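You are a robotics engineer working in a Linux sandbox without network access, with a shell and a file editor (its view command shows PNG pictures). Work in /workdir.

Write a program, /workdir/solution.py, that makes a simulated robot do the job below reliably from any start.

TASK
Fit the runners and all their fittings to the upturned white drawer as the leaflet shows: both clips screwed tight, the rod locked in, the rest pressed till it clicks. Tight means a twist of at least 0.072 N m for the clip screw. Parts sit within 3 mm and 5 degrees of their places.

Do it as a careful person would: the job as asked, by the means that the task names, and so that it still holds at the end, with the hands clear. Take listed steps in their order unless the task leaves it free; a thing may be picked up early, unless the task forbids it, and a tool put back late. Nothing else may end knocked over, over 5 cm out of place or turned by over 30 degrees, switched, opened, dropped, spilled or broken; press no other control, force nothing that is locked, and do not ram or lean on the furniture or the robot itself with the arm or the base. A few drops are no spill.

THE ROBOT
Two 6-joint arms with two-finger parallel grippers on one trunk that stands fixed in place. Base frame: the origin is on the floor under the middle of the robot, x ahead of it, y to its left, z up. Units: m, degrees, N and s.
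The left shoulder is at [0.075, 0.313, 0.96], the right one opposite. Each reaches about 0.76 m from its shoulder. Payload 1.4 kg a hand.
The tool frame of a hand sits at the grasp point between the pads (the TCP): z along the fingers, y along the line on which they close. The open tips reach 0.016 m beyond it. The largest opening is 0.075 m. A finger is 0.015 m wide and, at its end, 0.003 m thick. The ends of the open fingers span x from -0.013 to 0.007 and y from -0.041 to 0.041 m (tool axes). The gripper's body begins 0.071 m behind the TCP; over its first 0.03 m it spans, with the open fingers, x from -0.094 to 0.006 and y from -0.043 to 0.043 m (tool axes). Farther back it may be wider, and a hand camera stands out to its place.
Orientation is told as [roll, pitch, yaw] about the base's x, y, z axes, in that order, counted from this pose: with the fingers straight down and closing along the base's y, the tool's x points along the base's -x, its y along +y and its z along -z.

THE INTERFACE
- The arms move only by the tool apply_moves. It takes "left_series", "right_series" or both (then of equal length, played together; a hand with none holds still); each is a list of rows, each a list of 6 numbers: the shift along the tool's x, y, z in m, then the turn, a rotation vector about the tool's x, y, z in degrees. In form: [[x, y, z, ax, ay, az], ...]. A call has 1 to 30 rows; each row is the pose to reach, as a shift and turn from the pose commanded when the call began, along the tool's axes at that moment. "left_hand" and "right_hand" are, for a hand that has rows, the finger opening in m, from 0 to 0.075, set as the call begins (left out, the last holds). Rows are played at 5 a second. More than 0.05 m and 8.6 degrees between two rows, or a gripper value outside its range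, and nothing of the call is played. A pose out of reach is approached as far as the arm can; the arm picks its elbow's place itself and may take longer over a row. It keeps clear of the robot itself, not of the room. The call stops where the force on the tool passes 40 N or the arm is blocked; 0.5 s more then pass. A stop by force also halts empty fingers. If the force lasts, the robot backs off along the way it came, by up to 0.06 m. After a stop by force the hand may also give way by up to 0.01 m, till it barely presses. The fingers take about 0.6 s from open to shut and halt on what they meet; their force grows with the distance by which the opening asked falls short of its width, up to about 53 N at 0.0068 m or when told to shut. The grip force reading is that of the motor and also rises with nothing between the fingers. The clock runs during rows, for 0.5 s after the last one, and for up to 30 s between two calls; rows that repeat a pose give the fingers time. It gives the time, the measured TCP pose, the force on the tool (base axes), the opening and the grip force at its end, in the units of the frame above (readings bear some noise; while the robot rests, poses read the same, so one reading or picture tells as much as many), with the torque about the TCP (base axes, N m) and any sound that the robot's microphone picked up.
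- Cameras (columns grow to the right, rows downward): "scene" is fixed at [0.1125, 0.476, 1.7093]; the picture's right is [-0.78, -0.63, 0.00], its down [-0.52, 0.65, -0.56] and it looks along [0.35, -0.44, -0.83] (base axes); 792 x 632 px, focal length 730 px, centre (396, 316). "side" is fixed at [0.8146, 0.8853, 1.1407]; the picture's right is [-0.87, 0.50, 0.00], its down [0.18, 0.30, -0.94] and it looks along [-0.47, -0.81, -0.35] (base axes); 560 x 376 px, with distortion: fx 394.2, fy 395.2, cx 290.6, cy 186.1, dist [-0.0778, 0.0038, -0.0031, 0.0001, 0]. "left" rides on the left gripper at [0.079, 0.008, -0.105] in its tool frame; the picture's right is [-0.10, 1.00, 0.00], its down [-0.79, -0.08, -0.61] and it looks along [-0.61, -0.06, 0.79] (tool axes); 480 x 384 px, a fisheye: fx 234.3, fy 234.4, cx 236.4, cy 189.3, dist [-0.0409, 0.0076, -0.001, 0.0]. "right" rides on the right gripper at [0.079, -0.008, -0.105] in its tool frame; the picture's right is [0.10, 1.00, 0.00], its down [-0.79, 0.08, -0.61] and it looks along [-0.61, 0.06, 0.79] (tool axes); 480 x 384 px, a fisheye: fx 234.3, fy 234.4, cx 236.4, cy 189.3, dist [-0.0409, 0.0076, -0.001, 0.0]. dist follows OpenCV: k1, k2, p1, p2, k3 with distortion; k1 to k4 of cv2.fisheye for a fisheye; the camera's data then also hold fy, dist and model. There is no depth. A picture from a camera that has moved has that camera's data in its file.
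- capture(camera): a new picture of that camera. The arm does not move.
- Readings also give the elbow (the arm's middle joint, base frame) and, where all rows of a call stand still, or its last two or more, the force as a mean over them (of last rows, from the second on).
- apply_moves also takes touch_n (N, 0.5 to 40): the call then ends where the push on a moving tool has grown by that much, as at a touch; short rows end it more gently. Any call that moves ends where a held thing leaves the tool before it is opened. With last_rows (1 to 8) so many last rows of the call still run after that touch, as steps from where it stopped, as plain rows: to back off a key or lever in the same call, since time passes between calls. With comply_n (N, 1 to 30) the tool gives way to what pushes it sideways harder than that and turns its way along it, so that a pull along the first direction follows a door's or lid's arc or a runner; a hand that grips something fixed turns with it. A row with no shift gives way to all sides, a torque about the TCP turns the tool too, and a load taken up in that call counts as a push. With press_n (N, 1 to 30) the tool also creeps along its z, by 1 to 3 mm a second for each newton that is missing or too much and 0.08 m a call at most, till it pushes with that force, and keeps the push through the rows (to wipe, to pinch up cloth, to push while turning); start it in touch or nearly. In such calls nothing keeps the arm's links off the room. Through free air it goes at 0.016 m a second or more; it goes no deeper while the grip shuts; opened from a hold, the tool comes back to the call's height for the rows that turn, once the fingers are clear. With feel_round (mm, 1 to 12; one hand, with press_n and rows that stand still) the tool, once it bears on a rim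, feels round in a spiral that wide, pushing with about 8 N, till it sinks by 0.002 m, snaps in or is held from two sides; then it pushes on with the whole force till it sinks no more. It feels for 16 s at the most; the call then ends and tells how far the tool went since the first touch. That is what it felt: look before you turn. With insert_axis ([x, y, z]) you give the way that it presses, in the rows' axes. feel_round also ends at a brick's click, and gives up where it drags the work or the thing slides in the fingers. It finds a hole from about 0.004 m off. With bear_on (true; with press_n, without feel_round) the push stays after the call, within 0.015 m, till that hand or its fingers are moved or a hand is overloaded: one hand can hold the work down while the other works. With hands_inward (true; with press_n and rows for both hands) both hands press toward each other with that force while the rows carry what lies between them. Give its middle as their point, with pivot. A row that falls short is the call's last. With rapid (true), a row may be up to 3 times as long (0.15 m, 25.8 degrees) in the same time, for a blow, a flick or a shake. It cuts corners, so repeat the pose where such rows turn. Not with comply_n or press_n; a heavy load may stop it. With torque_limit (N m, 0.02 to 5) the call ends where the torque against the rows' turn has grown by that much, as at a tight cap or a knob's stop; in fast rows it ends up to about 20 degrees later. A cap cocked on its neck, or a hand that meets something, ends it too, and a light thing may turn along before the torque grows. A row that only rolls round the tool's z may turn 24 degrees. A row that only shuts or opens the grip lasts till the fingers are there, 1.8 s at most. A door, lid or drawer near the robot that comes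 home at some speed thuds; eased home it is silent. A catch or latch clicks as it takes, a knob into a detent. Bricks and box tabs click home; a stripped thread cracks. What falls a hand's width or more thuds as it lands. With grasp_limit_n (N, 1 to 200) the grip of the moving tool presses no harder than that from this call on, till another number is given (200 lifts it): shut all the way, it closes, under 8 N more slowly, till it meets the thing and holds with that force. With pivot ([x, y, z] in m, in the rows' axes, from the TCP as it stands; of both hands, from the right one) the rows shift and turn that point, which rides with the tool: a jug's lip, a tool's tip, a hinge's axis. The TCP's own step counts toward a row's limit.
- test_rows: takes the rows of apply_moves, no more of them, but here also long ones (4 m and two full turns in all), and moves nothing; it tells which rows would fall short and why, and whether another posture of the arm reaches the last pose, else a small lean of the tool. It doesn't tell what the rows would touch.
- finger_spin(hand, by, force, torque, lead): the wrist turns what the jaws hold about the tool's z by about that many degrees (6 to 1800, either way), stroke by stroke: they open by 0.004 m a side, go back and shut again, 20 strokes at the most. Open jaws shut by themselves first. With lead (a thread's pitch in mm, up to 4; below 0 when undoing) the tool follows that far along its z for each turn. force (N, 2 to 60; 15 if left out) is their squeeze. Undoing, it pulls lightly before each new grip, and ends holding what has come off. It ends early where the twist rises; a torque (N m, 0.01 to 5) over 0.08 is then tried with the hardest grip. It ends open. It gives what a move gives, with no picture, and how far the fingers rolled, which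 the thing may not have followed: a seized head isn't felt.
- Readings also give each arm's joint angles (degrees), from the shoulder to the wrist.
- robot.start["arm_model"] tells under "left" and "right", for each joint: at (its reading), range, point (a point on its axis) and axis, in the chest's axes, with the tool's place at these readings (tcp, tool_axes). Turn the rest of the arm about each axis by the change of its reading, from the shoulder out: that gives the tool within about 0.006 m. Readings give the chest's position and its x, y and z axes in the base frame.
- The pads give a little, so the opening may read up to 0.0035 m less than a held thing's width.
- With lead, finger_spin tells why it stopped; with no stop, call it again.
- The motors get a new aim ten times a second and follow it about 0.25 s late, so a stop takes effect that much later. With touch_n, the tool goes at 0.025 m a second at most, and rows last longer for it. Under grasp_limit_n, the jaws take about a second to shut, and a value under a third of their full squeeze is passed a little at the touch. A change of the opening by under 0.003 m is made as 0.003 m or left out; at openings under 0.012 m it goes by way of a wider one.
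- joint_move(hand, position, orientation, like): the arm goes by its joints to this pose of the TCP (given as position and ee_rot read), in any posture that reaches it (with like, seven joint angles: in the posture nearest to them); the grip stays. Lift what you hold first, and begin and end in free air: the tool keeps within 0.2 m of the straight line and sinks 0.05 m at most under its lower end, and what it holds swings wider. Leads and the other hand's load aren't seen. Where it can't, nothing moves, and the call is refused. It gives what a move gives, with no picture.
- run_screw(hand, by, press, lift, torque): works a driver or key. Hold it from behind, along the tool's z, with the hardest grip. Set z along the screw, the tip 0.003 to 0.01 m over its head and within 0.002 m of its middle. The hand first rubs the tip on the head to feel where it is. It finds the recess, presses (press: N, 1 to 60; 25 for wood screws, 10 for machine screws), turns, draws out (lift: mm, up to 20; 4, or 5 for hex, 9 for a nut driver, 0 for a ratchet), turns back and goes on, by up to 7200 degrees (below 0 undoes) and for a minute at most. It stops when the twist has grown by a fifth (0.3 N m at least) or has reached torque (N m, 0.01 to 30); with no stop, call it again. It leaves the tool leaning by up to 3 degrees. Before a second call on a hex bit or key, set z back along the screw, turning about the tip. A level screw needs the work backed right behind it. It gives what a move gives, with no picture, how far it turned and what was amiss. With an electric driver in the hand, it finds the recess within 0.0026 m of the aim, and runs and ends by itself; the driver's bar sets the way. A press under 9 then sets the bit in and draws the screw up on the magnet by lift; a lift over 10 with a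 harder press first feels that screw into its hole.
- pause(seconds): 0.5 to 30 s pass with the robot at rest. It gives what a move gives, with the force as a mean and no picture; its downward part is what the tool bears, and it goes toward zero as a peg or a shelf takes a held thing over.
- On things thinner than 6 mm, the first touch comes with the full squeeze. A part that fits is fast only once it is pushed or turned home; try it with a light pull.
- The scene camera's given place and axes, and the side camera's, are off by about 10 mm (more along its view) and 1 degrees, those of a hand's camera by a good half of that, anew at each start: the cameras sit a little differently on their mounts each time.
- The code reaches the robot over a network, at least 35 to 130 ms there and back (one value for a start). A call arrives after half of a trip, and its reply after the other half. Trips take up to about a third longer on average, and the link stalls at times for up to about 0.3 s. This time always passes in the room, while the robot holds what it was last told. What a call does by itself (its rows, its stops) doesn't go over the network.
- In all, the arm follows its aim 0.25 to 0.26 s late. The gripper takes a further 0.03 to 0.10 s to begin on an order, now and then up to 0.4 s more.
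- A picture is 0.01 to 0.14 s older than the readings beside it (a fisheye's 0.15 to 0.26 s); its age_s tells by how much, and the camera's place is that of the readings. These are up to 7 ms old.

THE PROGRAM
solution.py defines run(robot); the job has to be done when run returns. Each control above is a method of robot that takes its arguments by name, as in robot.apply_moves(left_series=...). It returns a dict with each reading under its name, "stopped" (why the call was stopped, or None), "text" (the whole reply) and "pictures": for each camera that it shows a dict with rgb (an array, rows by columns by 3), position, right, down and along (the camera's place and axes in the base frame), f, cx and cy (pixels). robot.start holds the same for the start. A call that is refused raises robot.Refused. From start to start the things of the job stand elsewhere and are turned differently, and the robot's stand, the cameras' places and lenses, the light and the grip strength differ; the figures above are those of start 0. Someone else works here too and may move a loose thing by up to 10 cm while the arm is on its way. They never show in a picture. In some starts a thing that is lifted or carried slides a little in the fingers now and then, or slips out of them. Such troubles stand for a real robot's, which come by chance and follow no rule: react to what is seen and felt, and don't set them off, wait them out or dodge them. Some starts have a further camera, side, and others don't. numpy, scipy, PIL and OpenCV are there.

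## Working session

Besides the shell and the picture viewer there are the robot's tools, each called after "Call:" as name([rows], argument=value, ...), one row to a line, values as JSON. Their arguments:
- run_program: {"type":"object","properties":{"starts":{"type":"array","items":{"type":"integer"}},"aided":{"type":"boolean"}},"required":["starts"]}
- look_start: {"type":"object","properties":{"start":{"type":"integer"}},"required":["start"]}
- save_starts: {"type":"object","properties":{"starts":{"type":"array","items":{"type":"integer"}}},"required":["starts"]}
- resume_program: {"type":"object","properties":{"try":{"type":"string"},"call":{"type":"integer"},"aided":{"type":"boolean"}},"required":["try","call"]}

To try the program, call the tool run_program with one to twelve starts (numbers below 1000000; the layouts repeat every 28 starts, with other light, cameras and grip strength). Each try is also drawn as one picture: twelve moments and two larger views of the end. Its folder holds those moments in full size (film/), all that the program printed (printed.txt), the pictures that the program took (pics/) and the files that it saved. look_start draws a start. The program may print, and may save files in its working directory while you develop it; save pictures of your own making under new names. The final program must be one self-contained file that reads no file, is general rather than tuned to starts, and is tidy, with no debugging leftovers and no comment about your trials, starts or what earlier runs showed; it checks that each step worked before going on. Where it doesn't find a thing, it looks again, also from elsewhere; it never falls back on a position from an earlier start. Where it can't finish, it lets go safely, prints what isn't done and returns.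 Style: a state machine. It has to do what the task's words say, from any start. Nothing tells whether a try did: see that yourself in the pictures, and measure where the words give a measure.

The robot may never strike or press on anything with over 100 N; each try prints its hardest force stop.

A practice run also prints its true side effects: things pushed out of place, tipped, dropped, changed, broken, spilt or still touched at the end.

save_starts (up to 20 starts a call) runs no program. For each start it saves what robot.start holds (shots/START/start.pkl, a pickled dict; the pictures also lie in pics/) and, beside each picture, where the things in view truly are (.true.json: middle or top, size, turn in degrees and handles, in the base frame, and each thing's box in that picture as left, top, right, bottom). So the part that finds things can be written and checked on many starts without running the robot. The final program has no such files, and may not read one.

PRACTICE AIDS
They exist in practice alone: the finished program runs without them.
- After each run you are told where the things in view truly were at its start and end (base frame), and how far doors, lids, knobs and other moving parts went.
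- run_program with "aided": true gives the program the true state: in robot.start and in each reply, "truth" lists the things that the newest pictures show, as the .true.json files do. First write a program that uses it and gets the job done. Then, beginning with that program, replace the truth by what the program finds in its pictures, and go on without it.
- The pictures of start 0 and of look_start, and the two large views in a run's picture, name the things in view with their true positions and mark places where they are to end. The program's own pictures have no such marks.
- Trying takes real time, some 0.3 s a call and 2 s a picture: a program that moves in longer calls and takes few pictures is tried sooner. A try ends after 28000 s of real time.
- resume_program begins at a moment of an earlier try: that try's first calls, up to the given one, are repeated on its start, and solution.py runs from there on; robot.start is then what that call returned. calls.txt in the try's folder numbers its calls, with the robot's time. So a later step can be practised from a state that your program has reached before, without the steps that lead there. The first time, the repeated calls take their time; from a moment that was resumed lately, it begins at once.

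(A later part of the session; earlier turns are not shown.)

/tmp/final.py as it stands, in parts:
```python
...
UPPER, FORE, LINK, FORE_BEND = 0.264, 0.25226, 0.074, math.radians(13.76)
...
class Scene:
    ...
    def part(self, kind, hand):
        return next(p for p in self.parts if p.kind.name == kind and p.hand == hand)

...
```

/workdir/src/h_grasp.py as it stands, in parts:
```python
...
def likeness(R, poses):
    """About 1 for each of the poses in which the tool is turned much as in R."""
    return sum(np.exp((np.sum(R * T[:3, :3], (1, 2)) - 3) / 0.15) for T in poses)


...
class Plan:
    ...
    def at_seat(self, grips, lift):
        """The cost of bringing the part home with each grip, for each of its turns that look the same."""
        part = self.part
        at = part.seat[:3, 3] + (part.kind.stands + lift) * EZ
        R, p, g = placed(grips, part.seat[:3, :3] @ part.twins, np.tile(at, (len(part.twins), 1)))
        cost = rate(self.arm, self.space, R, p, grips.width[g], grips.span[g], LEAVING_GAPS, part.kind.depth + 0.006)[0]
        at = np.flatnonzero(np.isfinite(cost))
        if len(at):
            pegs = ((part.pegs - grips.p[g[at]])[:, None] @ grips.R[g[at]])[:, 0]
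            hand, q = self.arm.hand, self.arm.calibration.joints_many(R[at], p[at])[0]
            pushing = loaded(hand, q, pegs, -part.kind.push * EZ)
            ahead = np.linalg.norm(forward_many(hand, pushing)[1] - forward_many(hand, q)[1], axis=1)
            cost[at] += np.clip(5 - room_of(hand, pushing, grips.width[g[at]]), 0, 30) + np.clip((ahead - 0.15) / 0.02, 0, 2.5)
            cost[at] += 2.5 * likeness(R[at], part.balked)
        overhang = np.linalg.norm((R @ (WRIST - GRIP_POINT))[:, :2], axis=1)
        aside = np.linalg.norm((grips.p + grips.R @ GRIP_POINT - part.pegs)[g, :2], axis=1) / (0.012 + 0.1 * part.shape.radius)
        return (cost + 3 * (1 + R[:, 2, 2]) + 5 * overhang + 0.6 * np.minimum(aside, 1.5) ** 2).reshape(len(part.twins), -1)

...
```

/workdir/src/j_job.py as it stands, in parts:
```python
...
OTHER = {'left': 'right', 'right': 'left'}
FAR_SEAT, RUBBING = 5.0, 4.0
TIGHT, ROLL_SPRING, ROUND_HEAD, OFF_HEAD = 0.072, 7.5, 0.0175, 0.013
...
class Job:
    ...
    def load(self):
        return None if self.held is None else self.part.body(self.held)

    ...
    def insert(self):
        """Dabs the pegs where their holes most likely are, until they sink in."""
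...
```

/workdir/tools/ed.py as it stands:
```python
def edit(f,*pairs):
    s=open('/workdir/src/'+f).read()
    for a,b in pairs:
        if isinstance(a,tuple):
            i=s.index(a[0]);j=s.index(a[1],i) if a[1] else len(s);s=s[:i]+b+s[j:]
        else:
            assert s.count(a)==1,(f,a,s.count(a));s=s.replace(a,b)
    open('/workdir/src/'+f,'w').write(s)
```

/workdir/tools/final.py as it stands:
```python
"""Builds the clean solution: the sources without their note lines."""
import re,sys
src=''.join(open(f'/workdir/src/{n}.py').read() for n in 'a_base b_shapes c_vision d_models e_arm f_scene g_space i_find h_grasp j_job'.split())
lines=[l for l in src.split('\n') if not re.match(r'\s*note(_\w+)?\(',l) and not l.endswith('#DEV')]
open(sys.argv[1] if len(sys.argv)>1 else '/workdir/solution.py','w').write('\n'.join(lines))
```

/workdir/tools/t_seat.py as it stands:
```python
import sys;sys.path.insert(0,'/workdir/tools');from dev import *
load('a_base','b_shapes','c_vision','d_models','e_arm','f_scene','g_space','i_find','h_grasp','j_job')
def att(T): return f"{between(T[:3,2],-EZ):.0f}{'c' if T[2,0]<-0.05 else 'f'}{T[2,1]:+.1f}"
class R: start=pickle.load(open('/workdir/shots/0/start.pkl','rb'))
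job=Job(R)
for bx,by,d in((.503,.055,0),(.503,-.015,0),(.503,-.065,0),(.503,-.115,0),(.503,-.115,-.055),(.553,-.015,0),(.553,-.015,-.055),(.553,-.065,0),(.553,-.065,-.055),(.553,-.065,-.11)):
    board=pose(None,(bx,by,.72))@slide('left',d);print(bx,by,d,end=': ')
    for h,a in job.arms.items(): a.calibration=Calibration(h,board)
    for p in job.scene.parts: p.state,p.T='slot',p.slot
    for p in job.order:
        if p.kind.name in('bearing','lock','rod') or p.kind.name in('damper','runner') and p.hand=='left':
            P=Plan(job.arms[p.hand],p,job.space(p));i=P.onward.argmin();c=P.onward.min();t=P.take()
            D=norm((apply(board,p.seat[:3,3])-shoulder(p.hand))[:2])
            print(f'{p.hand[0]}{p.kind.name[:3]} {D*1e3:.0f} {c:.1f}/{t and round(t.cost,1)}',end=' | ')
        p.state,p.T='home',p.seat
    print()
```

```bash
cd /workdir && grep -n "LEAST_BEND" src/a_base.py | head -3; python - <<'E'
import pickle,numpy as np,glob,os
for r in sorted(glob.glob('runs/03[3456]_start*')):
    s=int(r.split('start')[1])
    if s%28 not in (7,8,21) or not os.path.exists(r+'/views.pk'): continue
    f=open(r+'/views.pk','rb');out={}
    try:
        while 1:
            d=pickle.load(f)
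            if d['held'] is not None and d['tool'][2,3]>0.08: out.setdefault(d['part'],[]).append(int(np.degrees(d['q'][2])))
    except EOFError: pass
    print(r,s%28,{k:(min(v),max(v)) for k,v in out.items()})
E
grep -h -A1 "== left runner slot" runs/03[3456]_start*/log.txt | grep take | head -30
```

```text
88:LEAST_BEND, WIDEST = 13, 0.075
172:    room = np.minimum(np.degrees(np.minimum(q - LOW, HIGH - q).min(1)), (np.degrees(q[:, 2] - FORE_BEND) - LEAST_BEND) / 2)
runs/033_start413 21 {'left clip': (64, 70), 'right clip': (48, 58), 'right screw': (75, 77), 'left screw': (59, 59), 'left lever': (53, 55), 'left wheel': (116, 116), 'right lever': (62, 87), 'right wheel': (61, 61), 'right runner': (48, 56), 'left runner': (32, 52), 'left damper': (52, 57), 'left buffer': (119, 119), 'right damper': (91, 91), 'right buffer': (119, 120), 'right bearing': (50, 50), 'left bearing': (75, 75), 'rod': (33, 51)}
runs/034_start428 8 {'left clip': (63, 70), 'right clip': (63, 70), 'right screw': (68, 71), 'left screw': (65, 69), 'left lever': (48, 48), 'left wheel': (64, 64), 'right lever': (52, 52), 'right wheel': (68, 68), 'right runner': (42, 48), 'left runner': (39, 47), 'left damper': (49, 49), 'left buffer': (97, 98), 'right damper': (73, 73), 'right buffer': (138, 138), 'right bearing': (43, 58), 'left bearing': (30, 63)}
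runs/035_start455 7 {'right runner': (54, 58), 'left runner': (43, 49)}
runs/035_start456 8 {'right runner': (43, 48), 'left runner': (42, 46), 'right bearing': (43, 43), 'left bearing': (47, 47), 'rod': (56, 60), 'right lock': (45, 57), 'left lock': (38, 42)}
runs/035_start469 21 {'right runner': (50, 54), 'left runner': (31, 39), 'right bearing': (41, 41)}
runs/035_start483 7 {'right runner': (52, 56), 'left runner': (46, 49), 'right bearing': (59, 98)}
runs/035_start484 8 {'right runner': (44, 47), 'left runner': (43, 48), 'right bearing': (45, 45), 'left bearing': (44, 44), 'rod': (57, 60), 'right lock': (45, 50), 'left lock': (52, 59)}
runs/035_start497 21 {'right runner': (49, 52), 'left runner': (34, 39), 'right bearing': (44, 44)}
runs/036_start511 7 {'right runner': (52, 57), 'left runner': (20, 53), 'right bearing': (60, 91), 'left bearing': (37, 53)}
runs/036_start525 21 {'right runner': (49, 57), 'left runner': (29, 39), 'right bearing': (41, 41), 'left bearing': (42, 53), 'rod': (40, 48), 'right lock': (56, 62), 'left lock': (45, 50)}
runs/036_start553 21 {}
 1528 take L 0.1/0.5 w26 o40 lean10f cz0.0 tip [0.3 0.0 16.8] c [0.0 1.0 0.0] 
  811 take L 0.2/0.5 w26 o40 lean20c cz0.0 tip [2.3 0.0 17.5] c [0.0 1.0 0.0] 
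  777 take L 0.2/0.5 w26 o40 lean20c cz0.0 tip [2.3 0.0 17.5] c [0.0 1.0 0.0] 
 1743 take L 0.2/0.5 w26 o40 lean20c cz0.0 tip [2.3 0.0 17.5] c [0.0 1.0 0.0] 
 1654 take L 0.2/0.5 w26 o40 lean20c cz0.0 tip [2.3 0.0 17.5] c [0.0 1.0 0.0] 
  620 take L 0.2/0.5 w26 o40 lean20c cz0.0 tip [2.3 0.0 17.5] c [0.0 1.0 0.0] 
 1260 take L 0.2/0.5 w26 o40 lean20c cz0.0 tip [2.3 0.0 17.5] c [0.0 1.0 0.0] 
  776 take L 0.2/0.5 w26 o40 lean20c cz0.0 tip [2.3 0.0 17.5] c [0.0 1.0 0.0] 
 1317 take L 0.3/1.3 w26 o40 lean20c cz0.0 tip [-23.4 0.0 17.5] c [0.0 1.0 0.0] 
 1430 take L 0.2/0.5 w26 o40 lean20c cz0.0 tip [2.3 0.0 17.5] c [0.0 1.0 0.0] 
 1202 take L 0.2/0.6 w26 o40 lean20c cz0.0 tip [2.3 0.0 17.5] c [0.0 1.0 0.0] 
 1239 take L 4.2/4.6 w26 o40 lean20c cz0.0 tip [2.3 0.0 17.5] c [0.0 1.0 0.0] 
 1060 take L 0.2/0.5 w26 o40 lean20c cz0.0 tip [2.3 0.0 17.5] c [0.0 1.0 0.0] 
 1157 take L 0.2/0.5 w26 o40 lean20c cz0.0 tip [2.3 0.0 17.5] c [0.0 1.0 0.0] 
 1140 take L 0.3/1.0 w26 o40 lean20c cz0.0 tip [-23.4 0.0 17.5] c [0.0 1.0 0.0] 
 1303 take L 0.2/0.5 w26 o40 lean20c cz0.0 tip [2.3 0.0 17.5] c [0.0 1.0 0.0] 
 1354 take L 0.2/0.5 w26 o40 lean20c cz0.0 tip [2.3 0.0 17.5] c [0.0 1.0 0.0] 
 1447 take L 0.2/0.5 w26 o40 lean20c cz0.0 tip [2.3 0.0 17.5] c [0.0 1.0 0.0] 
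 1218 take L 0.2/0.5 w26 o40 lean20c cz0.0 tip [2.3 0.0 17.5] c [0.0 1.0 0.0] 
 1086 take L 0.2/0.5 w26 o40 lean20c cz0.0 tip [2.3 0.0 17.5] c [0.0 1.0 0.0] 
  193 take L 0.2/0.7 w26 o40 lean20c cz0.0 tip [2.3 0.0 17.5] c [0.0 1.0 0.0] 
  167 take L 0.3/1.4 w26 o40 lean20c cz0.0 tip [-23.4 0.0 17.5] c [0.0 1.0 0.0] 
  165 take L 0.2/0.6 w26 o40 lean20c cz0.0 tip [2.3 0.0 17.5] c [0.0 1.0 0.0] 
  194 take L 0.3/1.0 w26 o40 lean20c cz0.0 tip [-23.4 0.0 17.5] c [0.0 1.0 0.0] 
  194 take L 0.3/1.3 w26 o40 lean20c cz0.0 tip [-23.4 0.0 17.5] c [0.0 1.0 0.0] 
  191 take L 0.3/1.4 w26 o40 lean20c cz0.0 tip [-23.4 0.0 17.5] c [0.0 1.0 0.0] 
  167 take L 0.2/0.6 w26 o40 lean20c cz0.0 tip [2.3 0.0 17.5] c [0.0 1.0 0.0] 
  215 take L 0.3/1.2 w26 o40 lean20c cz0.0 tip [-23.4 0.0 17.5] c [0.0 1.0 0.0] 
  161 take L 0.2/1.3 w26 o40 lean20c cz0.0 tip [2.3 0.0 17.5] c [0.0 1.0 0.0] 
  232 take L 0.3/1.2 w26 o40 lean20c cz0.0 tip [-23.4 0.0 17.5] c [0.0 1.0 0.0] 
```

```bash
cd /workdir && python - <<'E'
import sys; sys.path.insert(0,'tools')
from ed import edit
edit('src/h_grasp.py',("            cost[at] += 2.5 * likeness(R[at], part.balked)\n","            cost[at] += 2.5 * likeness(R[at], part.balked) + np.maximum(40 - np.degrees(q[:, 2] - FORE_BEND), 0) ** 2 / 200\n"))
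edit('src/j_job.py',("FAR_SEAT, RUBBING = 5.0, 4.0","FAR_SEAT, RUBBING = 5.5, 4.0"))
E
export OMP_NUM_THREADS=1; python tools/final.py /tmp/clean.py && wc -l /tmp/clean.py && sh build.sh i_find h_grasp j_job x_dev x_run x_all && tail -3 solution.py && timeout 100 python tools/fake.py 0 2>&1 | tail -5
```

```text
3152 /tmp/clean.py
    print('left:',[p.name for p in skipped+job.order if p.state!='home'],'troubles',troubles,stamp(robot)[:40])
LIMIT=4200
def DEV(job): pass
Traceback (most recent call last):
  File "<stdin>", line 3, in <module>
  File "/workdir/tools/ed.py", line 2, in edit
    s=open('/workdir/src/'+f).read()
      ~~~~^^^^^^^^^^^^^^^^^^^
FileNotFoundError: [Errno 2] No such file or directory: '/workdir/src/src/h_grasp.py'
```

```bash
cd /workdir && python - <<'E'
import sys; sys.path.insert(0,'tools')
from ed import edit
edit('h_grasp.py',("            cost[at] += 2.5 * likeness(R[at], part.balked)\n","            cost[at] += 2.5 * likeness(R[at], part.balked) + np.maximum(40 - np.degrees(q[:, 2] - FORE_BEND), 0) ** 2 / 200\n"))
edit('j_job.py',("FAR_SEAT, RUBBING = 5.0, 4.0","FAR_SEAT, RUBBING = 5.5, 4.0"))
E
export OMP_NUM_THREADS=1; cat tools/fake.py | head -30; sh build.sh i_find h_grasp j_job x_dev x_run x_all && grep -n "FORE_BEND), 0) \*\* 2" solution.py; python tools/t_seat.py 2>&1 | tail -20
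```

```text
"""Dry run of solution.py on a crude kinematic stand-in.  usage: fake.py start"""
import sys,os,pickle,json,time
START=int(sys.argv[1]);d=f'/workdir/fake/f_start{START}';os.makedirs(d,exist_ok=True);os.chdir(d)
exec(compile(open('/workdir/solution.py').read(),'solution.py','exec'))
class Fake:
    class Refused(Exception): pass
    def __init__(s):
        rng=s.rng=np.random.default_rng(START);c,L=pickle.load(open('/workdir/v/loose.pkl','rb'))[START%28]
        s.board=pose(None,c);s.scene=sc=Scene();s.t=0;s.spin={h:0 for h in SIGN}
        L=list(L)
        for k in('bearing','lock'):
            if rng.random()<0.45: L.append((k,vec(190,-rng.uniform(80,400),0) if rng.random()<0.5 else vec(rng.uniform(-150,150),-445,0),dict(tilt=90 if k=='bearing' else 0)))
        for k,q,t in L:
            p=sc.part(k,'left' if q[1]>0 else 'right');p.state='lost';sp=Space(sc)
            rests=[r for r in p.rests if r[1]>8];down=min(rests,key=lambda r:abs(between(r[0],-EZ)-t['tilt'])+rng.uniform(0,3))[0]
            R=turn(EZ,rng.uniform(0,360) if k!='runner' else 90)@facing(down);T=pose(R,q*MM*vec(1,1,0)-R@p.shape.centre*vec(1,1,0)-EZ*(R[2]@p.hull.T).min())
            out=EX*np.sign(q[0]) if abs(q[1])<432 else EY*np.sign(q[1])
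            for i in range(40):
                P=apply(T,p.shape.points)
                if (P[:,2]-sp.height(P,0)).min()>-0.001: break
                T=shifted(T,out*MM)
            p.T,p.state=T,'loose'
        s.cal={h:Calibration(h,s.board) for h in SIGN};s.G={h:Gripper(h) for h in SIGN}
        for c in s.cal.values(): c.x[6:12]=rng.normal(size=6)*np.radians([.3,.5,.5,2,1,1])
        s.cmd={h:pose(DOWN,(0.25,0.46*SIGN[h],0.993)) for h in SIGN};s.q={h:solve(h,s.cmd[h]) for h in SIGN};s.w={h:0.075 for h in SIGN};s.held={h:None for h in SIGN};s.f=0
        s.start=s.reply();s.start['pictures']={h:s.picture(h) for h in SIGN};s.start['pictures']['scene']=s.picture('scene');s.start['truth']=s.truth()
    def truth(s):
        return [dict(name=(p.hand+' ')*(p.kind.name=='runner')+NAMES[p.kind.name],centre=p.body().centre()*vec(1,1,1)+s.board[:3,3]+0*EZ,yaw=0,tilt=round(between(p.T[:3,2],EZ))) for p in s.scene.parts]
    def tool(s,h): return s.cal[h].true(s.q[h])
    def reply(s,**more):
1984:            cost[at] += 2.5 * likeness(R[at], part.balked) + np.maximum(40 - np.degrees(q[:, 2] - FORE_BEND), 0) ** 2 / 200
0.503 0.055 0: lrun 467 0.2/0.5 | ldam 473 0.1/0.3 | rbea 593 2.8/3.1 | lbea 558 0.8/0.8 | lrod 595 1.0/1.4 | rloc 593 3.5/5.1 | lloc 558 1.1/1.5 | 
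0.503 -0.015 0: lrun 491 0.3/0.5 | ldam 497 0.2/0.3 | rbea 568 1.0/0.9 | lbea 578 1.3/1.2 | lrod 627 1.5/1.6 | rloc 568 1.2/1.6 | lloc 578 1.7/2.1 | 
0.503 -0.065 0: lrun 514 0.3/0.5 | ldam 519 0.3/0.3 | rbea 555 0.8/0.8 | lbea 597 2.9/3.2 | lrod 653 1.9/2.1 | rloc 555 1.1/1.4 | lloc 597 3.7/6.0 | 
0.503 -0.115 0: lrun 540 0.7/1.0 | ldam 545 0.7/0.8 | rbea 547 0.7/0.7 | lbea 620 3.8/4.4 | lrod 683 2.6/2.7 | rloc 547 1.0/1.4 | lloc 620 5.7/8.0 | 
0.503 -0.115 -0.055: lrun 511 0.3/0.5 | ldam 515 0.3/0.3 | rbea 526 0.3/0.2 | lbea 586 2.4/2.7 | lrod 656 2.2/2.5 | rloc 526 0.4/1.1 | lloc 586 3.2/5.5 | 
0.553 -0.015 0: lrun 537 0.5/0.7 | ldam 543 0.5/0.8 | rbea 616 3.6/3.9 | lbea 625 3.9/4.5 | lrod 671 2.4/2.5 | rloc 616 4.4/6.7 | lloc 625 5.2/7.5 | 
0.553 -0.015 -0.055: lrun 504 0.3/0.5 | ldam 509 0.3/0.3 | rbea 598 2.7/3.0 | lbea 589 2.1/2.4 | lrod 643 1.7/1.8 | rloc 598 3.3/4.6 | lloc 589 2.7/3.7 | 
0.553 -0.065 0: lrun 558 1.0/1.2 | ldam 563 0.7/0.8 | rbea 604 3.3/3.7 | lbea 643 8.0/10.6 | lrod 695 2.6/2.8 | rloc 604 4.2/6.5 | lloc 643 6.5/13.6 | 
0.553 -0.065 -0.055: lrun 526 0.4/0.6 | ldam 531 0.3/0.3 | rbea 585 1.5/1.5 | lbea 607 3.1/3.4 | lrod 668 2.5/2.5 | rloc 585 2.0/2.5 | lloc 607 3.9/6.2 | 
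0.553 -0.065 -0.11: lrun 496 0.3/0.5 | ldam 501 0.3/0.3 | rbea 565 1.0/0.9 | lbea 573 1.1/1.1 | lrod 642 1.7/1.8 | rloc 565 1.3/1.7 | lloc 573 1.6/2.1 | 
```

Call:
run_program(starts=[600,601,602,603,604,605,606,607,608,609], aided=true)

```text
start 600: the program ran to its end; ended at 2204 s after 1028 calls; force stops 0; side effects: none; picture: runs/037_start600/film.png
truly, at the start (base frame, m): left locking clip middle [0.388, 0.17, 0.741], turned -90.0 degrees; right locking clip middle [0.388, -0.4, 0.741], turned -90.0 degrees; pinion rod middle [0.503, 0.28, 0.756], turned 0.0 degrees; clip screw middle [0.368, 0.23, 0.739], turned -90.0 degrees; release lever middle [0.472, 0.17, 0.743], turned -90.0 degrees; height wheel middle [0.32, 0.131, 0.729], turned -64.0 degrees; left runner middle [0.503, 0.097, 0.754], turned -90.0 degrees; end buffer middle [0.319, 0.32, 0.728], turned 140.0 degrees; soft close damper middle [0.569, 0.16, 0.743], turned -90.0 degrees; white rod bearing middle [0.543, 0.215, 0.746], turned -90.0 degrees; rod lock middle [0.692, 0.161, 0.731], turned 113.0 degrees; clip screw middle [0.368, -0.46, 0.739], turned -90.0 degrees; release lever middle [0.472, -0.4, 0.743], turned -90.0 degrees; height wheel middle [0.358, -0.558, 0.728], turned 152.0 degrees; right runner middle [0.503, -0.327, 0.754], turned -90.0 degrees; end buffer middle [0.316, -0.477, 0.728], turned 34.0 degrees
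truly, at the end (base frame, m): left locking clip middle [0.416, -0.04, 0.808], turned -91.0 degrees; right locking clip middle [0.415, -0.184, 0.808], turned -90.0 degrees; pinion rod middle [0.603, -0.112, 0.839], turned -90.0 degrees; clip screw middle [0.404, -0.04, 0.81], turned -133.0 degrees; release lever middle [0.429, -0.054, 0.823], turned -90.0 degrees; height wheel middle [0.428, -0.028, 0.819], turned 3.0 degrees; left runner middle [0.509, 0.001, 0.821], turned -90.0 degrees; end buffer middle [0.409, 0.002, 0.831], turned -175.0 degrees; soft close damper middle [0.505, 0.001, 0.832], turned -90.0 degrees; white rod bearing middle [0.603, 0.001, 0.835], turned -90.0 degrees; rod lock middle [0.603, 0.001, 0.851], turned 90.0 degrees; release lever middle [0.428, -0.17, 0.823], turned -91.0 degrees; height wheel middle [0.427, -0.196, 0.819], turned -43.0 degrees; right runner middle [0.508, -0.226, 0.821], turned -90.0 degrees; end buffer middle [0.408, -0.226, 0.831], turned -126.0 degrees; soft close damper middle [0.504, -0.226, 0.832], turned -90.0 degrees
left: [] troubles 0 sim 2204 calls 1028 real 2490 cpu 77 rss

start 601: the program ran to its end; ended at 2126 s after 1067 calls; force stops 1, the hardest at 40 N; side effects: dr damper0 is still touched; picture: runs/037_start601/film.png
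truly, at the start (base frame, m): left locking clip middle [0.388, 0.22, 0.741], turned -90.0 degrees; right locking clip middle [0.388, -0.35, 0.741], turned -90.0 degrees; pinion rod middle [0.503, 0.33, 0.756], turned 0.0 degrees; clip screw middle [0.368, 0.28, 0.739], turned -90.0 degrees; release lever middle [0.472, 0.22, 0.743], turned -90.0 degrees; height wheel middle [0.423, 0.28, 0.739], turned -90.0 degrees; left runner middle [0.503, 0.147, 0.754], turned -90.0 degrees; end buffer middle [0.478, 0.28, 0.741], turned -90.0 degrees; soft close damper middle [0.692, 0.008, 0.728], turned -168.0 degrees; white rod bearing middle [0.49, 0.377, 0.736], turned 90.0 degrees; rod lock middle [0.698, 0.268, 0.727], turned -141.0 degrees; clip screw middle [0.368, -0.41, 0.739], turned -90.0 degrees; release lever middle [0.425, -0.511, 0.727], turned 99.0 degrees; height wheel middle [0.423, -0.41, 0.739], turned -90.0 degrees; right runner middle [0.503, -0.277, 0.754], turned -90.0 degrees; end buffer middle [0.478, -0.41, 0.741], turned -90.0 degrees
truly, at the end (base frame, m): left locking clip middle [0.339, -0.009, 0.808], turned -81.0 degrees; right locking clip middle [0.361, -0.152, 0.808], turned -81.0 degrees; pinion rod middle [0.383, 0.325, 0.756], turned 8.0 degrees; clip screw middle [0.327, -0.011, 0.81], turned -91.0 degrees; release lever middle [0.354, -0.021, 0.823], turned -81.0 degrees; height wheel middle [0.349, 0.005, 0.819], turned 177.0 degrees; left runner middle [0.425, 0.046, 0.821], turned -81.0 degrees; end buffer middle [0.36, 0.271, 0.741], turned -81.0 degrees; soft close damper middle [0.305, 0.223, 0.826], turned -141.0 degrees; white rod bearing middle [0.483, 0.391, 0.731], turned -103.0 degrees; rod lock middle [0.698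, 0.268, 0.727], turned -141.0 degrees; clip screw middle [0.35, -0.153, 0.81], turned 179.0 degrees; release lever middle [0.372, -0.136, 0.823], turned -82.0 degrees; height wheel middle [0.375, -0.162, 0.819], turned -52.0 degrees; right runner middle [0.46, -0.179, 0.821], turned -81.0 degrees; end buffer middle [0.467, -0.412, 0.741], turned -81.0 degrees
left: ['left damper', 'left buffer', 'right damper', 'right buffer', 'right bearing', 'left bearing', 'rod', 'right lock', 'left lock'] troubles 25 sim 2126 calls 1067 real 2142 cpu 85 rss

start 602: the program ran to its end; ended at 2254 s after 1023 calls; force stops 0; side effects: none; picture: runs/037_start602/film.png
truly, at the start (base frame, m): left locking clip middle [0.238, 0.37, 0.741], turned -90.0 degrees; right locking clip middle [0.238, -0.2, 0.741], turned -90.0 degrees; pinion rod middle [0.353, 0.48, 0.756], turned 0.0 degrees; clip screw middle [0.168, 0.415, 0.723], turned -107.0 degrees; release lever middle [0.542, 0.37, 0.727], turned 172.0 degrees; height wheel middle [0.17, 0.468, 0.73], turned 167.0 degrees; left runner middle [0.353, 0.297, 0.754], turned -90.0 degrees; end buffer middle [0.306, 0.546, 0.728], turned -157.0 degrees; soft close damper middle [0.419, 0.36, 0.743], turned -90.0 degrees; white rod bearing middle [0.393, 0.415, 0.746], turned -90.0 degrees; rod lock middle [0.458, 0.415, 0.74], turned -90.0 degrees; clip screw middle [0.218, -0.26, 0.739], turned -90.0 degrees; release lever middle [0.322, -0.2, 0.743], turned -90.0 degrees; height wheel middle [0.273, -0.26, 0.739], turned -90.0 degrees; right runner middle [0.353, -0.127, 0.754], turned -90.0 degrees; end buffer middle [0.539, -0.193, 0.728], turned 103.0 degrees
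truly, at the end (base frame, m): left locking clip middle [0.266, 0.163, 0.808], turned -90.0 degrees; right locking clip middle [0.265, 0.019, 0.808], turned -90.0 degrees; pinion rod middle [0.452, 0.091, 0.839], turned -90.0 degrees; clip screw middle [0.254, 0.163, 0.81], turned 14.0 degrees; release lever middle [0.279, 0.149, 0.823], turned -91.0 degrees; height wheel middle [0.278, 0.175, 0.819], turned 69.0 degrees; left runner middle [0.359, 0.204, 0.821], turned -90.0 degrees; end buffer middle [0.259, 0.204, 0.831], turned -86.0 degrees; soft close damper middle [0.354, 0.204, 0.832], turned -90.0 degrees; white rod bearing middle [0.453, 0.204, 0.835], turned -90.0 degrees; rod lock middle [0.453, 0.204, 0.851], turned -91.0 degrees; release lever middle [0.278, 0.033, 0.823], turned -91.0 degrees; height wheel middle [0.277, 0.007, 0.819], turned -105.0 degrees; right runner middle [0.358, -0.023, 0.821], turned -90.0 degrees; end buffer middle [0.258, -0.023, 0.831], turned -26.0 degrees; soft close damper middle [0.353, -0.023, 0.832], turned -90.0 degrees
left: [] troubles 1 sim 2254 calls 1023 real 2519 cpu 123 rs

start 603: the program ran to its end; ended at 2605 s after 1203 calls; force stops 0; side effects: none; picture: runs/037_start603/film.png
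truly, at the start (base frame, m): left locking clip middle [0.238, 0.27, 0.741], turned -90.0 degrees; right locking clip middle [0.238, -0.3, 0.741], turned -90.0 degrees; pinion rod middle [0.353, 0.38, 0.756], turned 0.0 degrees; clip screw middle [0.218, 0.33, 0.739], turned -90.0 degrees; release lever middle [0.322, 0.27, 0.743], turned -90.0 degrees; height wheel middle [0.278, 0.431, 0.731], turned -2.0 degrees; left runner middle [0.561, 0.352, 0.733], turned -178.0 degrees; end buffer middle [0.328, 0.33, 0.741], turned -90.0 degrees; soft close damper middle [0.419, 0.26, 0.743], turned -90.0 degrees; white rod bearing middle [0.393, 0.315, 0.746], turned -90.0 degrees; rod lock middle [0.458, 0.315, 0.74], turned -90.0 degrees; clip screw middle [0.218, -0.36, 0.739], turned -90.0 degrees; release lever middle [0.322, -0.3, 0.743], turned -90.0 degrees; height wheel middle [0.273, -0.36, 0.739], turned -90.0 degrees; right runner middle [0.353, -0.227, 0.754], turned -90.0 degrees; end buffer middle [0.374, -0.457, 0.728], turned 48.0 degrees
truly, at the end (base frame, m): left locking clip middle [0.266, 0.057, 0.808], turned -90.0 degrees; right locking clip middle [0.265, -0.087, 0.808], turned -90.0 degrees; pinion rod middle [0.452, -0.015, 0.839], turned -90.0 degrees; clip screw middle [0.253, 0.057, 0.81], turned -167.0 degrees; release lever middle [0.279, 0.043, 0.823], turned -90.0 degrees; height wheel middle [0.278, 0.069, 0.819], turned -177.0 degrees; left runner middle [0.358, 0.099, 0.821], turned -90.0 degrees; end buffer middle [0.258, 0.098, 0.831], turned -44.0 degrees; soft close damper middle [0.354, 0.099, 0.832], turned -89.0 degrees; white rod bearing middle [0.452, 0.099, 0.835], turned 90.0 degrees; rod lock middle [0.452, 0.099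, 0.851], turned -90.0 degrees; clip screw middle [0.253, -0.087, 0.81], turned -41.0 degrees; release lever middle [0.278, -0.073, 0.823], turned -90.0 degrees; height wheel middle [0.277, -0.099, 0.819], turned -88.0 degrees; right runner middle [0.358, -0.129, 0.821], turned -90.0 degrees; end buffer middle [0.258, -0.129, 0.831], turned -121.0 degrees
left: [] troubles 2 sim 2604 calls 1203 real 2594 cpu 127 rs

start 604: the program ran to its end; ended at 2070 s after 907 calls; force stops 0; side effects: none; picture: runs/037_start604/film.png
truly, at the start (base frame, m): left locking clip middle [0.288, 0.17, 0.741], turned -90.0 degrees; right locking clip middle [0.288, -0.4, 0.741], turned -90.0 degrees; pinion rod middle [0.403, 0.28, 0.756], turned 0.0 degrees; clip screw middle [0.268, 0.23, 0.739], turned -90.0 degrees; release lever middle [0.372, 0.17, 0.743], turned -90.0 degrees; height wheel middle [0.26, 0.328, 0.731], turned -176.0 degrees; left runner middle [0.403, 0.097, 0.754], turned -90.0 degrees; end buffer middle [0.435, 0.342, 0.728], turned -160.0 degrees; soft close damper middle [0.469, 0.16, 0.743], turned -90.0 degrees; white rod bearing middle [0.443, 0.215, 0.746], turned -90.0 degrees; rod lock middle [0.508, 0.215, 0.74], turned -90.0 degrees; clip screw middle [0.268, -0.46, 0.739], turned -90.0 degrees; release lever middle [0.372, -0.4, 0.743], turned -90.0 degrees; height wheel middle [0.619, -0.39, 0.728], turned 1.0 degrees; right runner middle [0.403, -0.327, 0.754], turned -90.0 degrees; end buffer middle [0.21, -0.474, 0.728], turned -67.0 degrees
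truly, at the end (base frame, m): left locking clip middle [0.315, -0.043, 0.808], turned -90.0 degrees; right locking clip middle [0.315, -0.187, 0.808], turned -90.0 degrees; pinion rod middle [0.502, -0.114, 0.839], turned -90.0 degrees; clip screw middle [0.303, -0.043, 0.81], turned -34.0 degrees; release lever middle [0.328, -0.057, 0.823], turned -89.0 degrees; height wheel middle [0.327, -0.031, 0.819], turned -41.0 degrees; left runner middle [0.408, -0.001, 0.821], turned -90.0 degrees; end buffer middle [0.308, -0.002, 0.831], turned 136.0 degrees; soft close damper middle [0.404, -0.001, 0.832], turned -90.0 degrees; white rod bearing middle [0.502, -0.001, 0.835], turned -90.0 degrees; rod lock middle [0.502, -0.001, 0.851], turned -90.0 degrees; clip screw middle [0.303, -0.187, 0.81], turned -7.0 degrees; release lever middle [0.328, -0.173, 0.823], turned -90.0 degrees; height wheel middle [0.327, -0.199, 0.819], turned 100.0 degrees; right runner middle [0.408, -0.229, 0.821], turned -90.0 degrees; end buffer middle [0.308, -0.229, 0.831], turned -115.0 degrees
left: [] troubles 0 sim 2070 calls 907 real 2310 cpu 68 rss

start 605: the program ran to its end; ended at 2037 s after 939 calls; force stops 0; side effects: none; picture: runs/037_start605/film.png
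truly, at the start (base frame, m): left locking clip middle [0.338, 0.17, 0.741], turned -90.0 degrees; right locking clip middle [0.338, -0.4, 0.741], turned -90.0 degrees; pinion rod middle [0.453, 0.28, 0.756], turned 0.0 degrees; clip screw middle [0.318, 0.23, 0.739], turned -90.0 degrees; release lever middle [0.422, 0.17, 0.743], turned -90.0 degrees; height wheel middle [0.373, 0.23, 0.739], turned -90.0 degrees; left runner middle [0.453, 0.097, 0.754], turned -90.0 degrees; end buffer middle [0.288, 0.331, 0.73], turned 96.0 degrees; soft close damper middle [0.519, 0.16, 0.743], turned -90.0 degrees; white rod bearing middle [0.493, 0.215, 0.746], turned -90.0 degrees; rod lock middle [0.558, 0.215, 0.74], turned -90.0 degrees; clip screw middle [0.318, -0.46, 0.739], turned -90.0 degrees; release lever middle [0.642, -0.396, 0.729], turned 1.0 degrees; height wheel middle [0.652, -0.296, 0.731], turned -82.0 degrees; right runner middle [0.453, -0.327, 0.754], turned -90.0 degrees; end buffer middle [0.266, -0.475, 0.728], turned -31.0 degrees
truly, at the end (base frame, m): left locking clip middle [0.362, -0.045, 0.808], turned -90.0 degrees; right locking clip middle [0.361, -0.188, 0.808], turned -90.0 degrees; pinion rod middle [0.549, -0.116, 0.839], turned -90.0 degrees; clip screw middle [0.35, -0.044, 0.81], turned 128.0 degrees; release lever middle [0.375, -0.059, 0.823], turned -90.0 degrees; height wheel middle [0.374, -0.033, 0.819], turned -61.0 degrees; left runner middle [0.455, -0.003, 0.821], turned -90.0 degrees; end buffer middle [0.355, -0.003, 0.831], turned 62.0 degrees; soft close damper middle [0.451, -0.003, 0.832], turned -90.0 degrees; white rod bearing middle [0.549, -0.003, 0.835], turned -90.0 degrees; rod lock middle [0.549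, -0.003, 0.851], turned -90.0 degrees; clip screw middle [0.349, -0.188, 0.81], turned -142.0 degrees; release lever middle [0.374, -0.174, 0.823], turned -90.0 degrees; height wheel middle [0.373, -0.2, 0.819], turned 36.0 degrees; right runner middle [0.454, -0.231, 0.821], turned -90.0 degrees; end buffer middle [0.354, -0.23, 0.831], turned -66.0 degrees
left: [] troubles 0 sim 2037 calls 939 real 2172 cpu 85 rss

start 606: the program ran to its end; ended at 3171 s after 1597 calls; force stops 0; side effects: none; picture: runs/037_start606/film.png
truly, at the start (base frame, m): left locking clip middle [0.388, 0.32, 0.741], turned -90.0 degrees; right locking clip middle [0.388, -0.25, 0.741], turned -90.0 degrees; pinion rod middle [0.503, 0.431, 0.756], turned 0.0 degrees; clip screw middle [0.368, 0.38, 0.739], turned -90.0 degrees; release lever middle [0.472, 0.32, 0.743], turned -90.0 degrees; height wheel middle [0.345, 0.507, 0.728], turned 127.0 degrees; left runner middle [0.503, 0.247, 0.754], turned -90.0 degrees; end buffer middle [0.692, 0.425, 0.728], turned 139.0 degrees; soft close damper middle [0.694, 0.341, 0.728], turned 148.0 degrees; white rod bearing middle [0.543, 0.365, 0.746], turned -90.0 degrees; rod lock middle [0.608, 0.365, 0.74], turned -90.0 degrees; clip screw middle [0.368, -0.31, 0.739], turned -90.0 degrees; release lever middle [0.7, -0.332, 0.727], turned 149.0 degrees; height wheel middle [0.513, -0.404, 0.729], turned 91.0 degrees; right runner middle [0.503, -0.177, 0.754], turned -90.0 degrees; end buffer middle [0.478, -0.31, 0.741], turned -90.0 degrees
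truly, at the end (base frame, m): left locking clip middle [0.416, 0.111, 0.808], turned -90.0 degrees; right locking clip middle [0.415, -0.032, 0.808], turned -90.0 degrees; pinion rod middle [0.603, 0.04, 0.839], turned -90.0 degrees; clip screw middle [0.405, 0.111, 0.81], turned -56.0 degrees; release lever middle [0.429, 0.097, 0.823], turned -90.0 degrees; height wheel middle [0.429, 0.123, 0.82], turned 145.0 degrees; left runner middle [0.51, 0.153, 0.821], turned -90.0 degrees; end buffer middle [0.41, 0.153, 0.831], turned 172.0 degrees; soft close damper middle [0.505, 0.153, 0.832], turned -90.0 degrees; white rod bearing middle [0.604, 0.152, 0.835], turned -90.0 degrees; rod lock middle [0.603, 0.157, 0.851], turned -90.0 degrees; release lever middle [0.429, -0.019, 0.823], turned -91.0 degrees; height wheel middle [0.427, -0.045, 0.819], turned -98.0 degrees; right runner middle [0.509, -0.075, 0.821], turned -90.0 degrees; end buffer middle [0.409, -0.075, 0.831], turned -32.0 degrees; soft close damper middle [0.504, -0.075, 0.832], turned -90.0 degrees
left: ['left wheel'] troubles 0 sim 3171 calls 1597 real 3183 cpu 179 rs

start 607: the program ran to its end; ended at 1864 s after 818 calls; force stops 0; side effects: none; picture: runs/037_start607/film.png
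truly, at the start (base frame, m): left locking clip middle [0.338, 0.37, 0.741], turned -90.0 degrees; right locking clip middle [0.338, -0.2, 0.741], turned -90.0 degrees; pinion rod middle [0.453, 0.48, 0.756], turned 0.0 degrees; clip screw middle [0.318, 0.43, 0.739], turned -90.0 degrees; release lever middle [0.422, 0.37, 0.743], turned -90.0 degrees; height wheel middle [0.373, 0.43, 0.739], turned -90.0 degrees; left runner middle [0.453, 0.297, 0.754], turned -90.0 degrees; end buffer middle [0.428, 0.528, 0.728], turned -83.0 degrees; soft close damper middle [0.519, 0.36, 0.743], turned -90.0 degrees; white rod bearing middle [0.387, 0.535, 0.731], turned 71.0 degrees; rod lock middle [0.643, 0.448, 0.727], turned -177.0 degrees; release lever middle [0.422, -0.2, 0.743], turned -90.0 degrees; height wheel middle [0.373, -0.26, 0.739], turned -90.0 degrees; right runner middle [0.453, -0.127, 0.754], turned -90.0 degrees; end buffer middle [0.477, -0.358, 0.728], turned -9.0 degrees; soft close damper middle [0.518, -0.19, 0.743], turned -90.0 degrees
truly, at the end (base frame, m): left locking clip middle [0.365, 0.158, 0.808], turned -90.0 degrees; right locking clip middle [0.364, 0.014, 0.808], turned -90.0 degrees; pinion rod middle [0.551, 0.085, 0.839], turned -90.0 degrees; clip screw middle [0.353, 0.158, 0.81], turned -138.0 degrees; release lever middle [0.378, 0.144, 0.823], turned -90.0 degrees; height wheel middle [0.377, 0.17, 0.819], turned -179.0 degrees; left runner middle [0.458, 0.199, 0.821], turned -90.0 degrees; end buffer middle [0.358, 0.199, 0.831], turned -40.0 degrees; soft close damper middle [0.453, 0.199, 0.832], turned -90.0 degrees; white rod bearing middle [0.552, 0.199, 0.835], turned 90.0 degrees; rod lock middle [0.552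, 0.199, 0.851], turned 90.0 degrees; clip screw middle [0.353, 0.014, 0.81], turned -87.0 degrees; release lever middle [0.377, 0.028, 0.823], turned -90.0 degrees; height wheel middle [0.376, 0.002, 0.819], turned 75.0 degrees; right runner middle [0.457, -0.028, 0.821], turned -90.0 degrees; end buffer middle [0.357, -0.028, 0.831], turned -79.0 degrees
left: [] troubles 1 sim 1864 calls 818 real 2003 cpu 80 rss

start 608: the program ran to its end; ended at 2013 s after 882 calls; force stops 0; side effects: none; picture: runs/037_start608/film.png
truly, at the start (base frame, m): left locking clip middle [0.238, 0.27, 0.741], turned -90.0 degrees; right locking clip middle [0.534, -0.319, 0.738], turned 95.0 degrees; pinion rod middle [0.353, 0.381, 0.756], turned 0.0 degrees; clip screw middle [0.392, 0.471, 0.723], turned -154.0 degrees; release lever middle [0.314, 0.434, 0.727], turned -84.0 degrees; height wheel middle [0.273, 0.33, 0.739], turned -90.0 degrees; left runner middle [0.353, 0.197, 0.754], turned -90.0 degrees; end buffer middle [0.414, 0.433, 0.728], turned 51.0 degrees; soft close damper middle [0.418, 0.26, 0.743], turned -90.0 degrees; white rod bearing middle [0.546, 0.177, 0.731], turned -80.0 degrees; rod lock middle [0.458, 0.315, 0.74], turned -90.0 degrees; clip screw middle [0.218, -0.36, 0.739], turned -90.0 degrees; release lever middle [0.322, -0.3, 0.743], turned -90.0 degrees; height wheel middle [0.273, -0.36, 0.739], turned -90.0 degrees; right runner middle [0.353, -0.227, 0.754], turned -90.0 degrees; end buffer middle [0.328, -0.36, 0.741], turned -90.0 degrees
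truly, at the end (base frame, m): left locking clip middle [0.265, 0.057, 0.808], turned -90.0 degrees; right locking clip middle [0.264, -0.086, 0.808], turned -91.0 degrees; pinion rod middle [0.452, -0.013, 0.839], turned -90.0 degrees; clip screw middle [0.253, 0.058, 0.81], turned 5.0 degrees; release lever middle [0.278, 0.043, 0.823], turned -89.0 degrees; height wheel middle [0.277, 0.069, 0.819], turned -105.0 degrees; left runner middle [0.358, 0.099, 0.821], turned -90.0 degrees; end buffer middle [0.258, 0.099, 0.831], turned -6.0 degrees; soft close damper middle [0.354, 0.099, 0.832], turned -90.0 degrees; white rod bearing middle [0.452, 0.099, 0.835], turned 90.0 degrees; rod lock middle [0.452, 0.099, 0.851], turned -90.0 degrees; clip screw middle [0.253, -0.086, 0.81], turned -64.0 degrees; release lever middle [0.278, -0.073, 0.823], turned -91.0 degrees; height wheel middle [0.276, -0.099, 0.819], turned -105.0 degrees; right runner middle [0.357, -0.129, 0.821], turned -90.0 degrees; end buffer middle [0.257, -0.129, 0.831], turned 90.0 degrees
left: [] troubles 0 sim 2012 calls 882 real 2336 cpu 75 rss

start 609: the program ran to its end; ended at 3756 s after 1804 calls; force stops 1, the hardest at 40 N; side effects: none; picture: runs/037_start609/film.png
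truly, at the start (base frame, m): left locking clip middle [0.438, 0.22, 0.741], turned -90.0 degrees; right locking clip middle [0.438, -0.35, 0.741], turned -90.0 degrees; pinion rod middle [0.553, 0.33, 0.756], turned 0.0 degrees; clip screw middle [0.418, 0.28, 0.739], turned -90.0 degrees; release lever middle [0.522, 0.22, 0.743], turned -90.0 degrees; height wheel middle [0.396, 0.373, 0.73], turned 25.0 degrees; left runner middle [0.553, 0.147, 0.754], turned -90.0 degrees; end buffer middle [0.739, 0.128, 0.728], turned 23.0 degrees; soft close damper middle [0.619, 0.21, 0.743], turned -90.0 degrees; white rod bearing middle [0.534, 0.384, 0.731], turned -38.0 degrees; rod lock middle [0.658, 0.265, 0.74], turned -90.0 degrees; release lever middle [0.416, -0.505, 0.727], turned -112.0 degrees; height wheel middle [0.369, -0.45, 0.731], turned 50.0 degrees; right runner middle [0.553, -0.277, 0.754], turned -90.0 degrees; end buffer middle [0.528, -0.41, 0.741], turned -90.0 degrees; soft close damper middle [0.748, -0.168, 0.728], turned 142.0 degrees
truly, at the end (base frame, m): left locking clip middle [0.475, -0.002, 0.808], turned -91.0 degrees; right locking clip middle [0.474, -0.146, 0.808], turned -91.0 degrees; pinion rod middle [0.661, -0.075, 0.839], turned -91.0 degrees; clip screw middle [0.464, -0.001, 0.81], turned -82.0 degrees; release lever middle [0.488, -0.016, 0.823], turned -90.0 degrees; height wheel middle [0.488, 0.01, 0.819], turned -119.0 degrees; left runner middle [0.569, 0.039, 0.821], turned -91.0 degrees; end buffer middle [0.469, 0.04, 0.831], turned 164.0 degrees; soft close damper middle [0.565, 0.039, 0.832], turned -90.0 degrees; white rod bearing middle [0.663, 0.038, 0.835], turned 89.0 degrees; rod lock middle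 [0.663, 0.038, 0.851], turned -90.0 degrees; release lever middle [0.487, -0.132, 0.823], turned -91.0 degrees; height wheel middle [0.485, -0.158, 0.819], turned 26.0 degrees; right runner middle [0.566, -0.189, 0.821], turned -91.0 degrees; end buffer middle [0.466, -0.187, 0.831], turned 0.0 degrees; soft close damper middle [0.561, -0.189, 0.832], turned -91.0 degrees
left: ['right lock'] troubles 1 sim 3756 calls 1804 real 3592 cpu 228 rs
```

```bash
cd /workdir; python tools/brief.py runs/037_start601 runs/037_start606 runs/037_start609
```

```text
# runs/037_start601
  103 +49  left clip:  Stg...pc
  152 +44  right clip:  Stg.pc
  196 +314 right screw:  Stg.c =s23T
  510 +305 left screw:  Stg.4c =s19xT
  815 +40  left lever:  Stg..Pc
  855 +38  left wheel:  Stg.Pc
  893 +105 right lever:  Ltg_ Ltg..Pc
  998 +57  right wheel:  Stg..Pc
 1055 +48  right runner:  Stg.Pc
 1103 +51  left runner:  Stg..pPc
 1154 +62  left damper:  LND ?
 1216 +15  right bearing:  ?
 1231 +17  left bearing:  ?
 1248 +11  left lock:  ?
 1259 +63  left damper:  LND ?
 1322 +15  right bearing:  ?
 1337 +17  left bearing:  ?
 1354 +11  left lock:  ?
 1365 +192 left damper:  LNk ? Ltk ? LRk ? LRD ?
 1557 +15  right bearing:  ?
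 1572 +16  left bearing:  ?
 1588 +12  left lock:  ?
 1600 +526 left damper:  LRk ? LRg_ Ltg!25
# runs/037_start606
  112 +40  left clip:  Stg.pc
  152 +41  right clip:  Stg.pc
  193 +278 right screw:  Stg.c =s20xT
  471 +387 left screw:  Stg.4c =s23T
  858 +44  left lever:  Stg..Pc
  902 +1093left wheel:  Ltg_ Ltg.pppPc =t ? ? ? ? ? ?#
 1995 +57  right lever:  LND ?
 2052 +11  right wheel:  ?
 2063 +15  left damper:  ?
 2078 +12  left buffer:  ?
 2090 +86  right lever:  Ltg_ Ltg.Pc
 2176 +71  right wheel:  Ltg.6Pc
 2247 +44  right runner:  Stg..Pc
 2291 +50  left runner:  Stg.Pc
 2341 +60  left damper:  LRD ?
 2401 +11  left buffer:  ?
 2412 +140 left damper:  Ltg_ Ltg_ Ltg.Pc
 2552 +148 left buffer:  Ltk ? LRg_ Ltg.Pc
 2700 +40  right damper:  Stg.Pc
 2740 +43  right buffer:  Stg.Pc
 2783 +49  right bearing:  Stg..pPc
 2832 +52  left bearing:  Stg..pPc
 2884 +45  rod:  Stg.pc
 2929 +39  right lock:  Stg.Pc
 2968 +203 left lock:  Stg.ppucDDD
# runs/037_start609
  178 +40  left clip:  Stg.pc
  218 +41  right clip:  Stg.pc
  259 +282 right screw:  Stg.c =s20xT
  541 +379 left screw:  Stg...c =s23T
  920 +45  left lever:  Stg..Pc
  965 +74  left wheel:  Lt! Ltg.pppPc
 1039 +109 right lever:  LRg_ Ltg.pPc =tgPc
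 1148 +0   right wheel:  Lt
 1148 +0   right damper:  LN
 1148 +0   right wheel:  Lt
 1148 +0   right lock:  LN
 1148 +65  right wheel:  LtD ?
 1213 +21  left buffer:  ?
 1234 +24  right damper:  ?
 1258 +11  right bearing:  ?
 1269 +15  left bearing:  ?
 1284 +16  right lock:  ?
 1300 +36  right wheel:  Ltg.Pc
 1336 +46  right runner:  Stg.Pc
 1382 +67  left runner:  Stg..pPc
 1449 +44  left damper:  Stg.Pc
 1493 +0   left buffer:  LN
 1493 +46  right bearing:  Ltg_
 1539 +62  left buffer:  LND ?
 1601 +16  right damper:  ?
 1617 +19  left bearing:  ?
 1636 +19  right lock:  ?
 1655 +75  left buffer:  LND ?
 1730 +16  right damper:  ?
 1746 +20  left bearing:  ?
 1766 +18  right lock:  ?
 1784 +146 left buffer:  LNk ? LRg_ Ltg.Pc
 1930 +60  right damper:  LND ?
 1990 +15  left bearing:  ?
 2005 +27  right lock:  ?
 2032 +212 right damper:  LNk ? LNk ? LNk ? LNk ? LRD ?
 2244 +16  left bearing:  ?
 2260 +19  right lock:  ?
 2279 +414 right damper:  LRk ? LRg_ Ltg_ Ltg.28_ Ltg..Pc
 2693 +35  right buffer:  Stg.Pc
 2728 +48  right bearing:  Ltg..pPc
 2776 +139 left bearing:  Ltg_ Lt ? Ltg.ppPc
 2915 +160 rod:  Stg.7p.5pc
 3075 +422 right lock:  Lt ? LNk ? LNk ? LNk ? Lt ? LNk ? LNk ? LNk ? LND ? LN ? LN ? LN ? LN ? LN#
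 3497 +259 left lock:  Stg..PcD5
```

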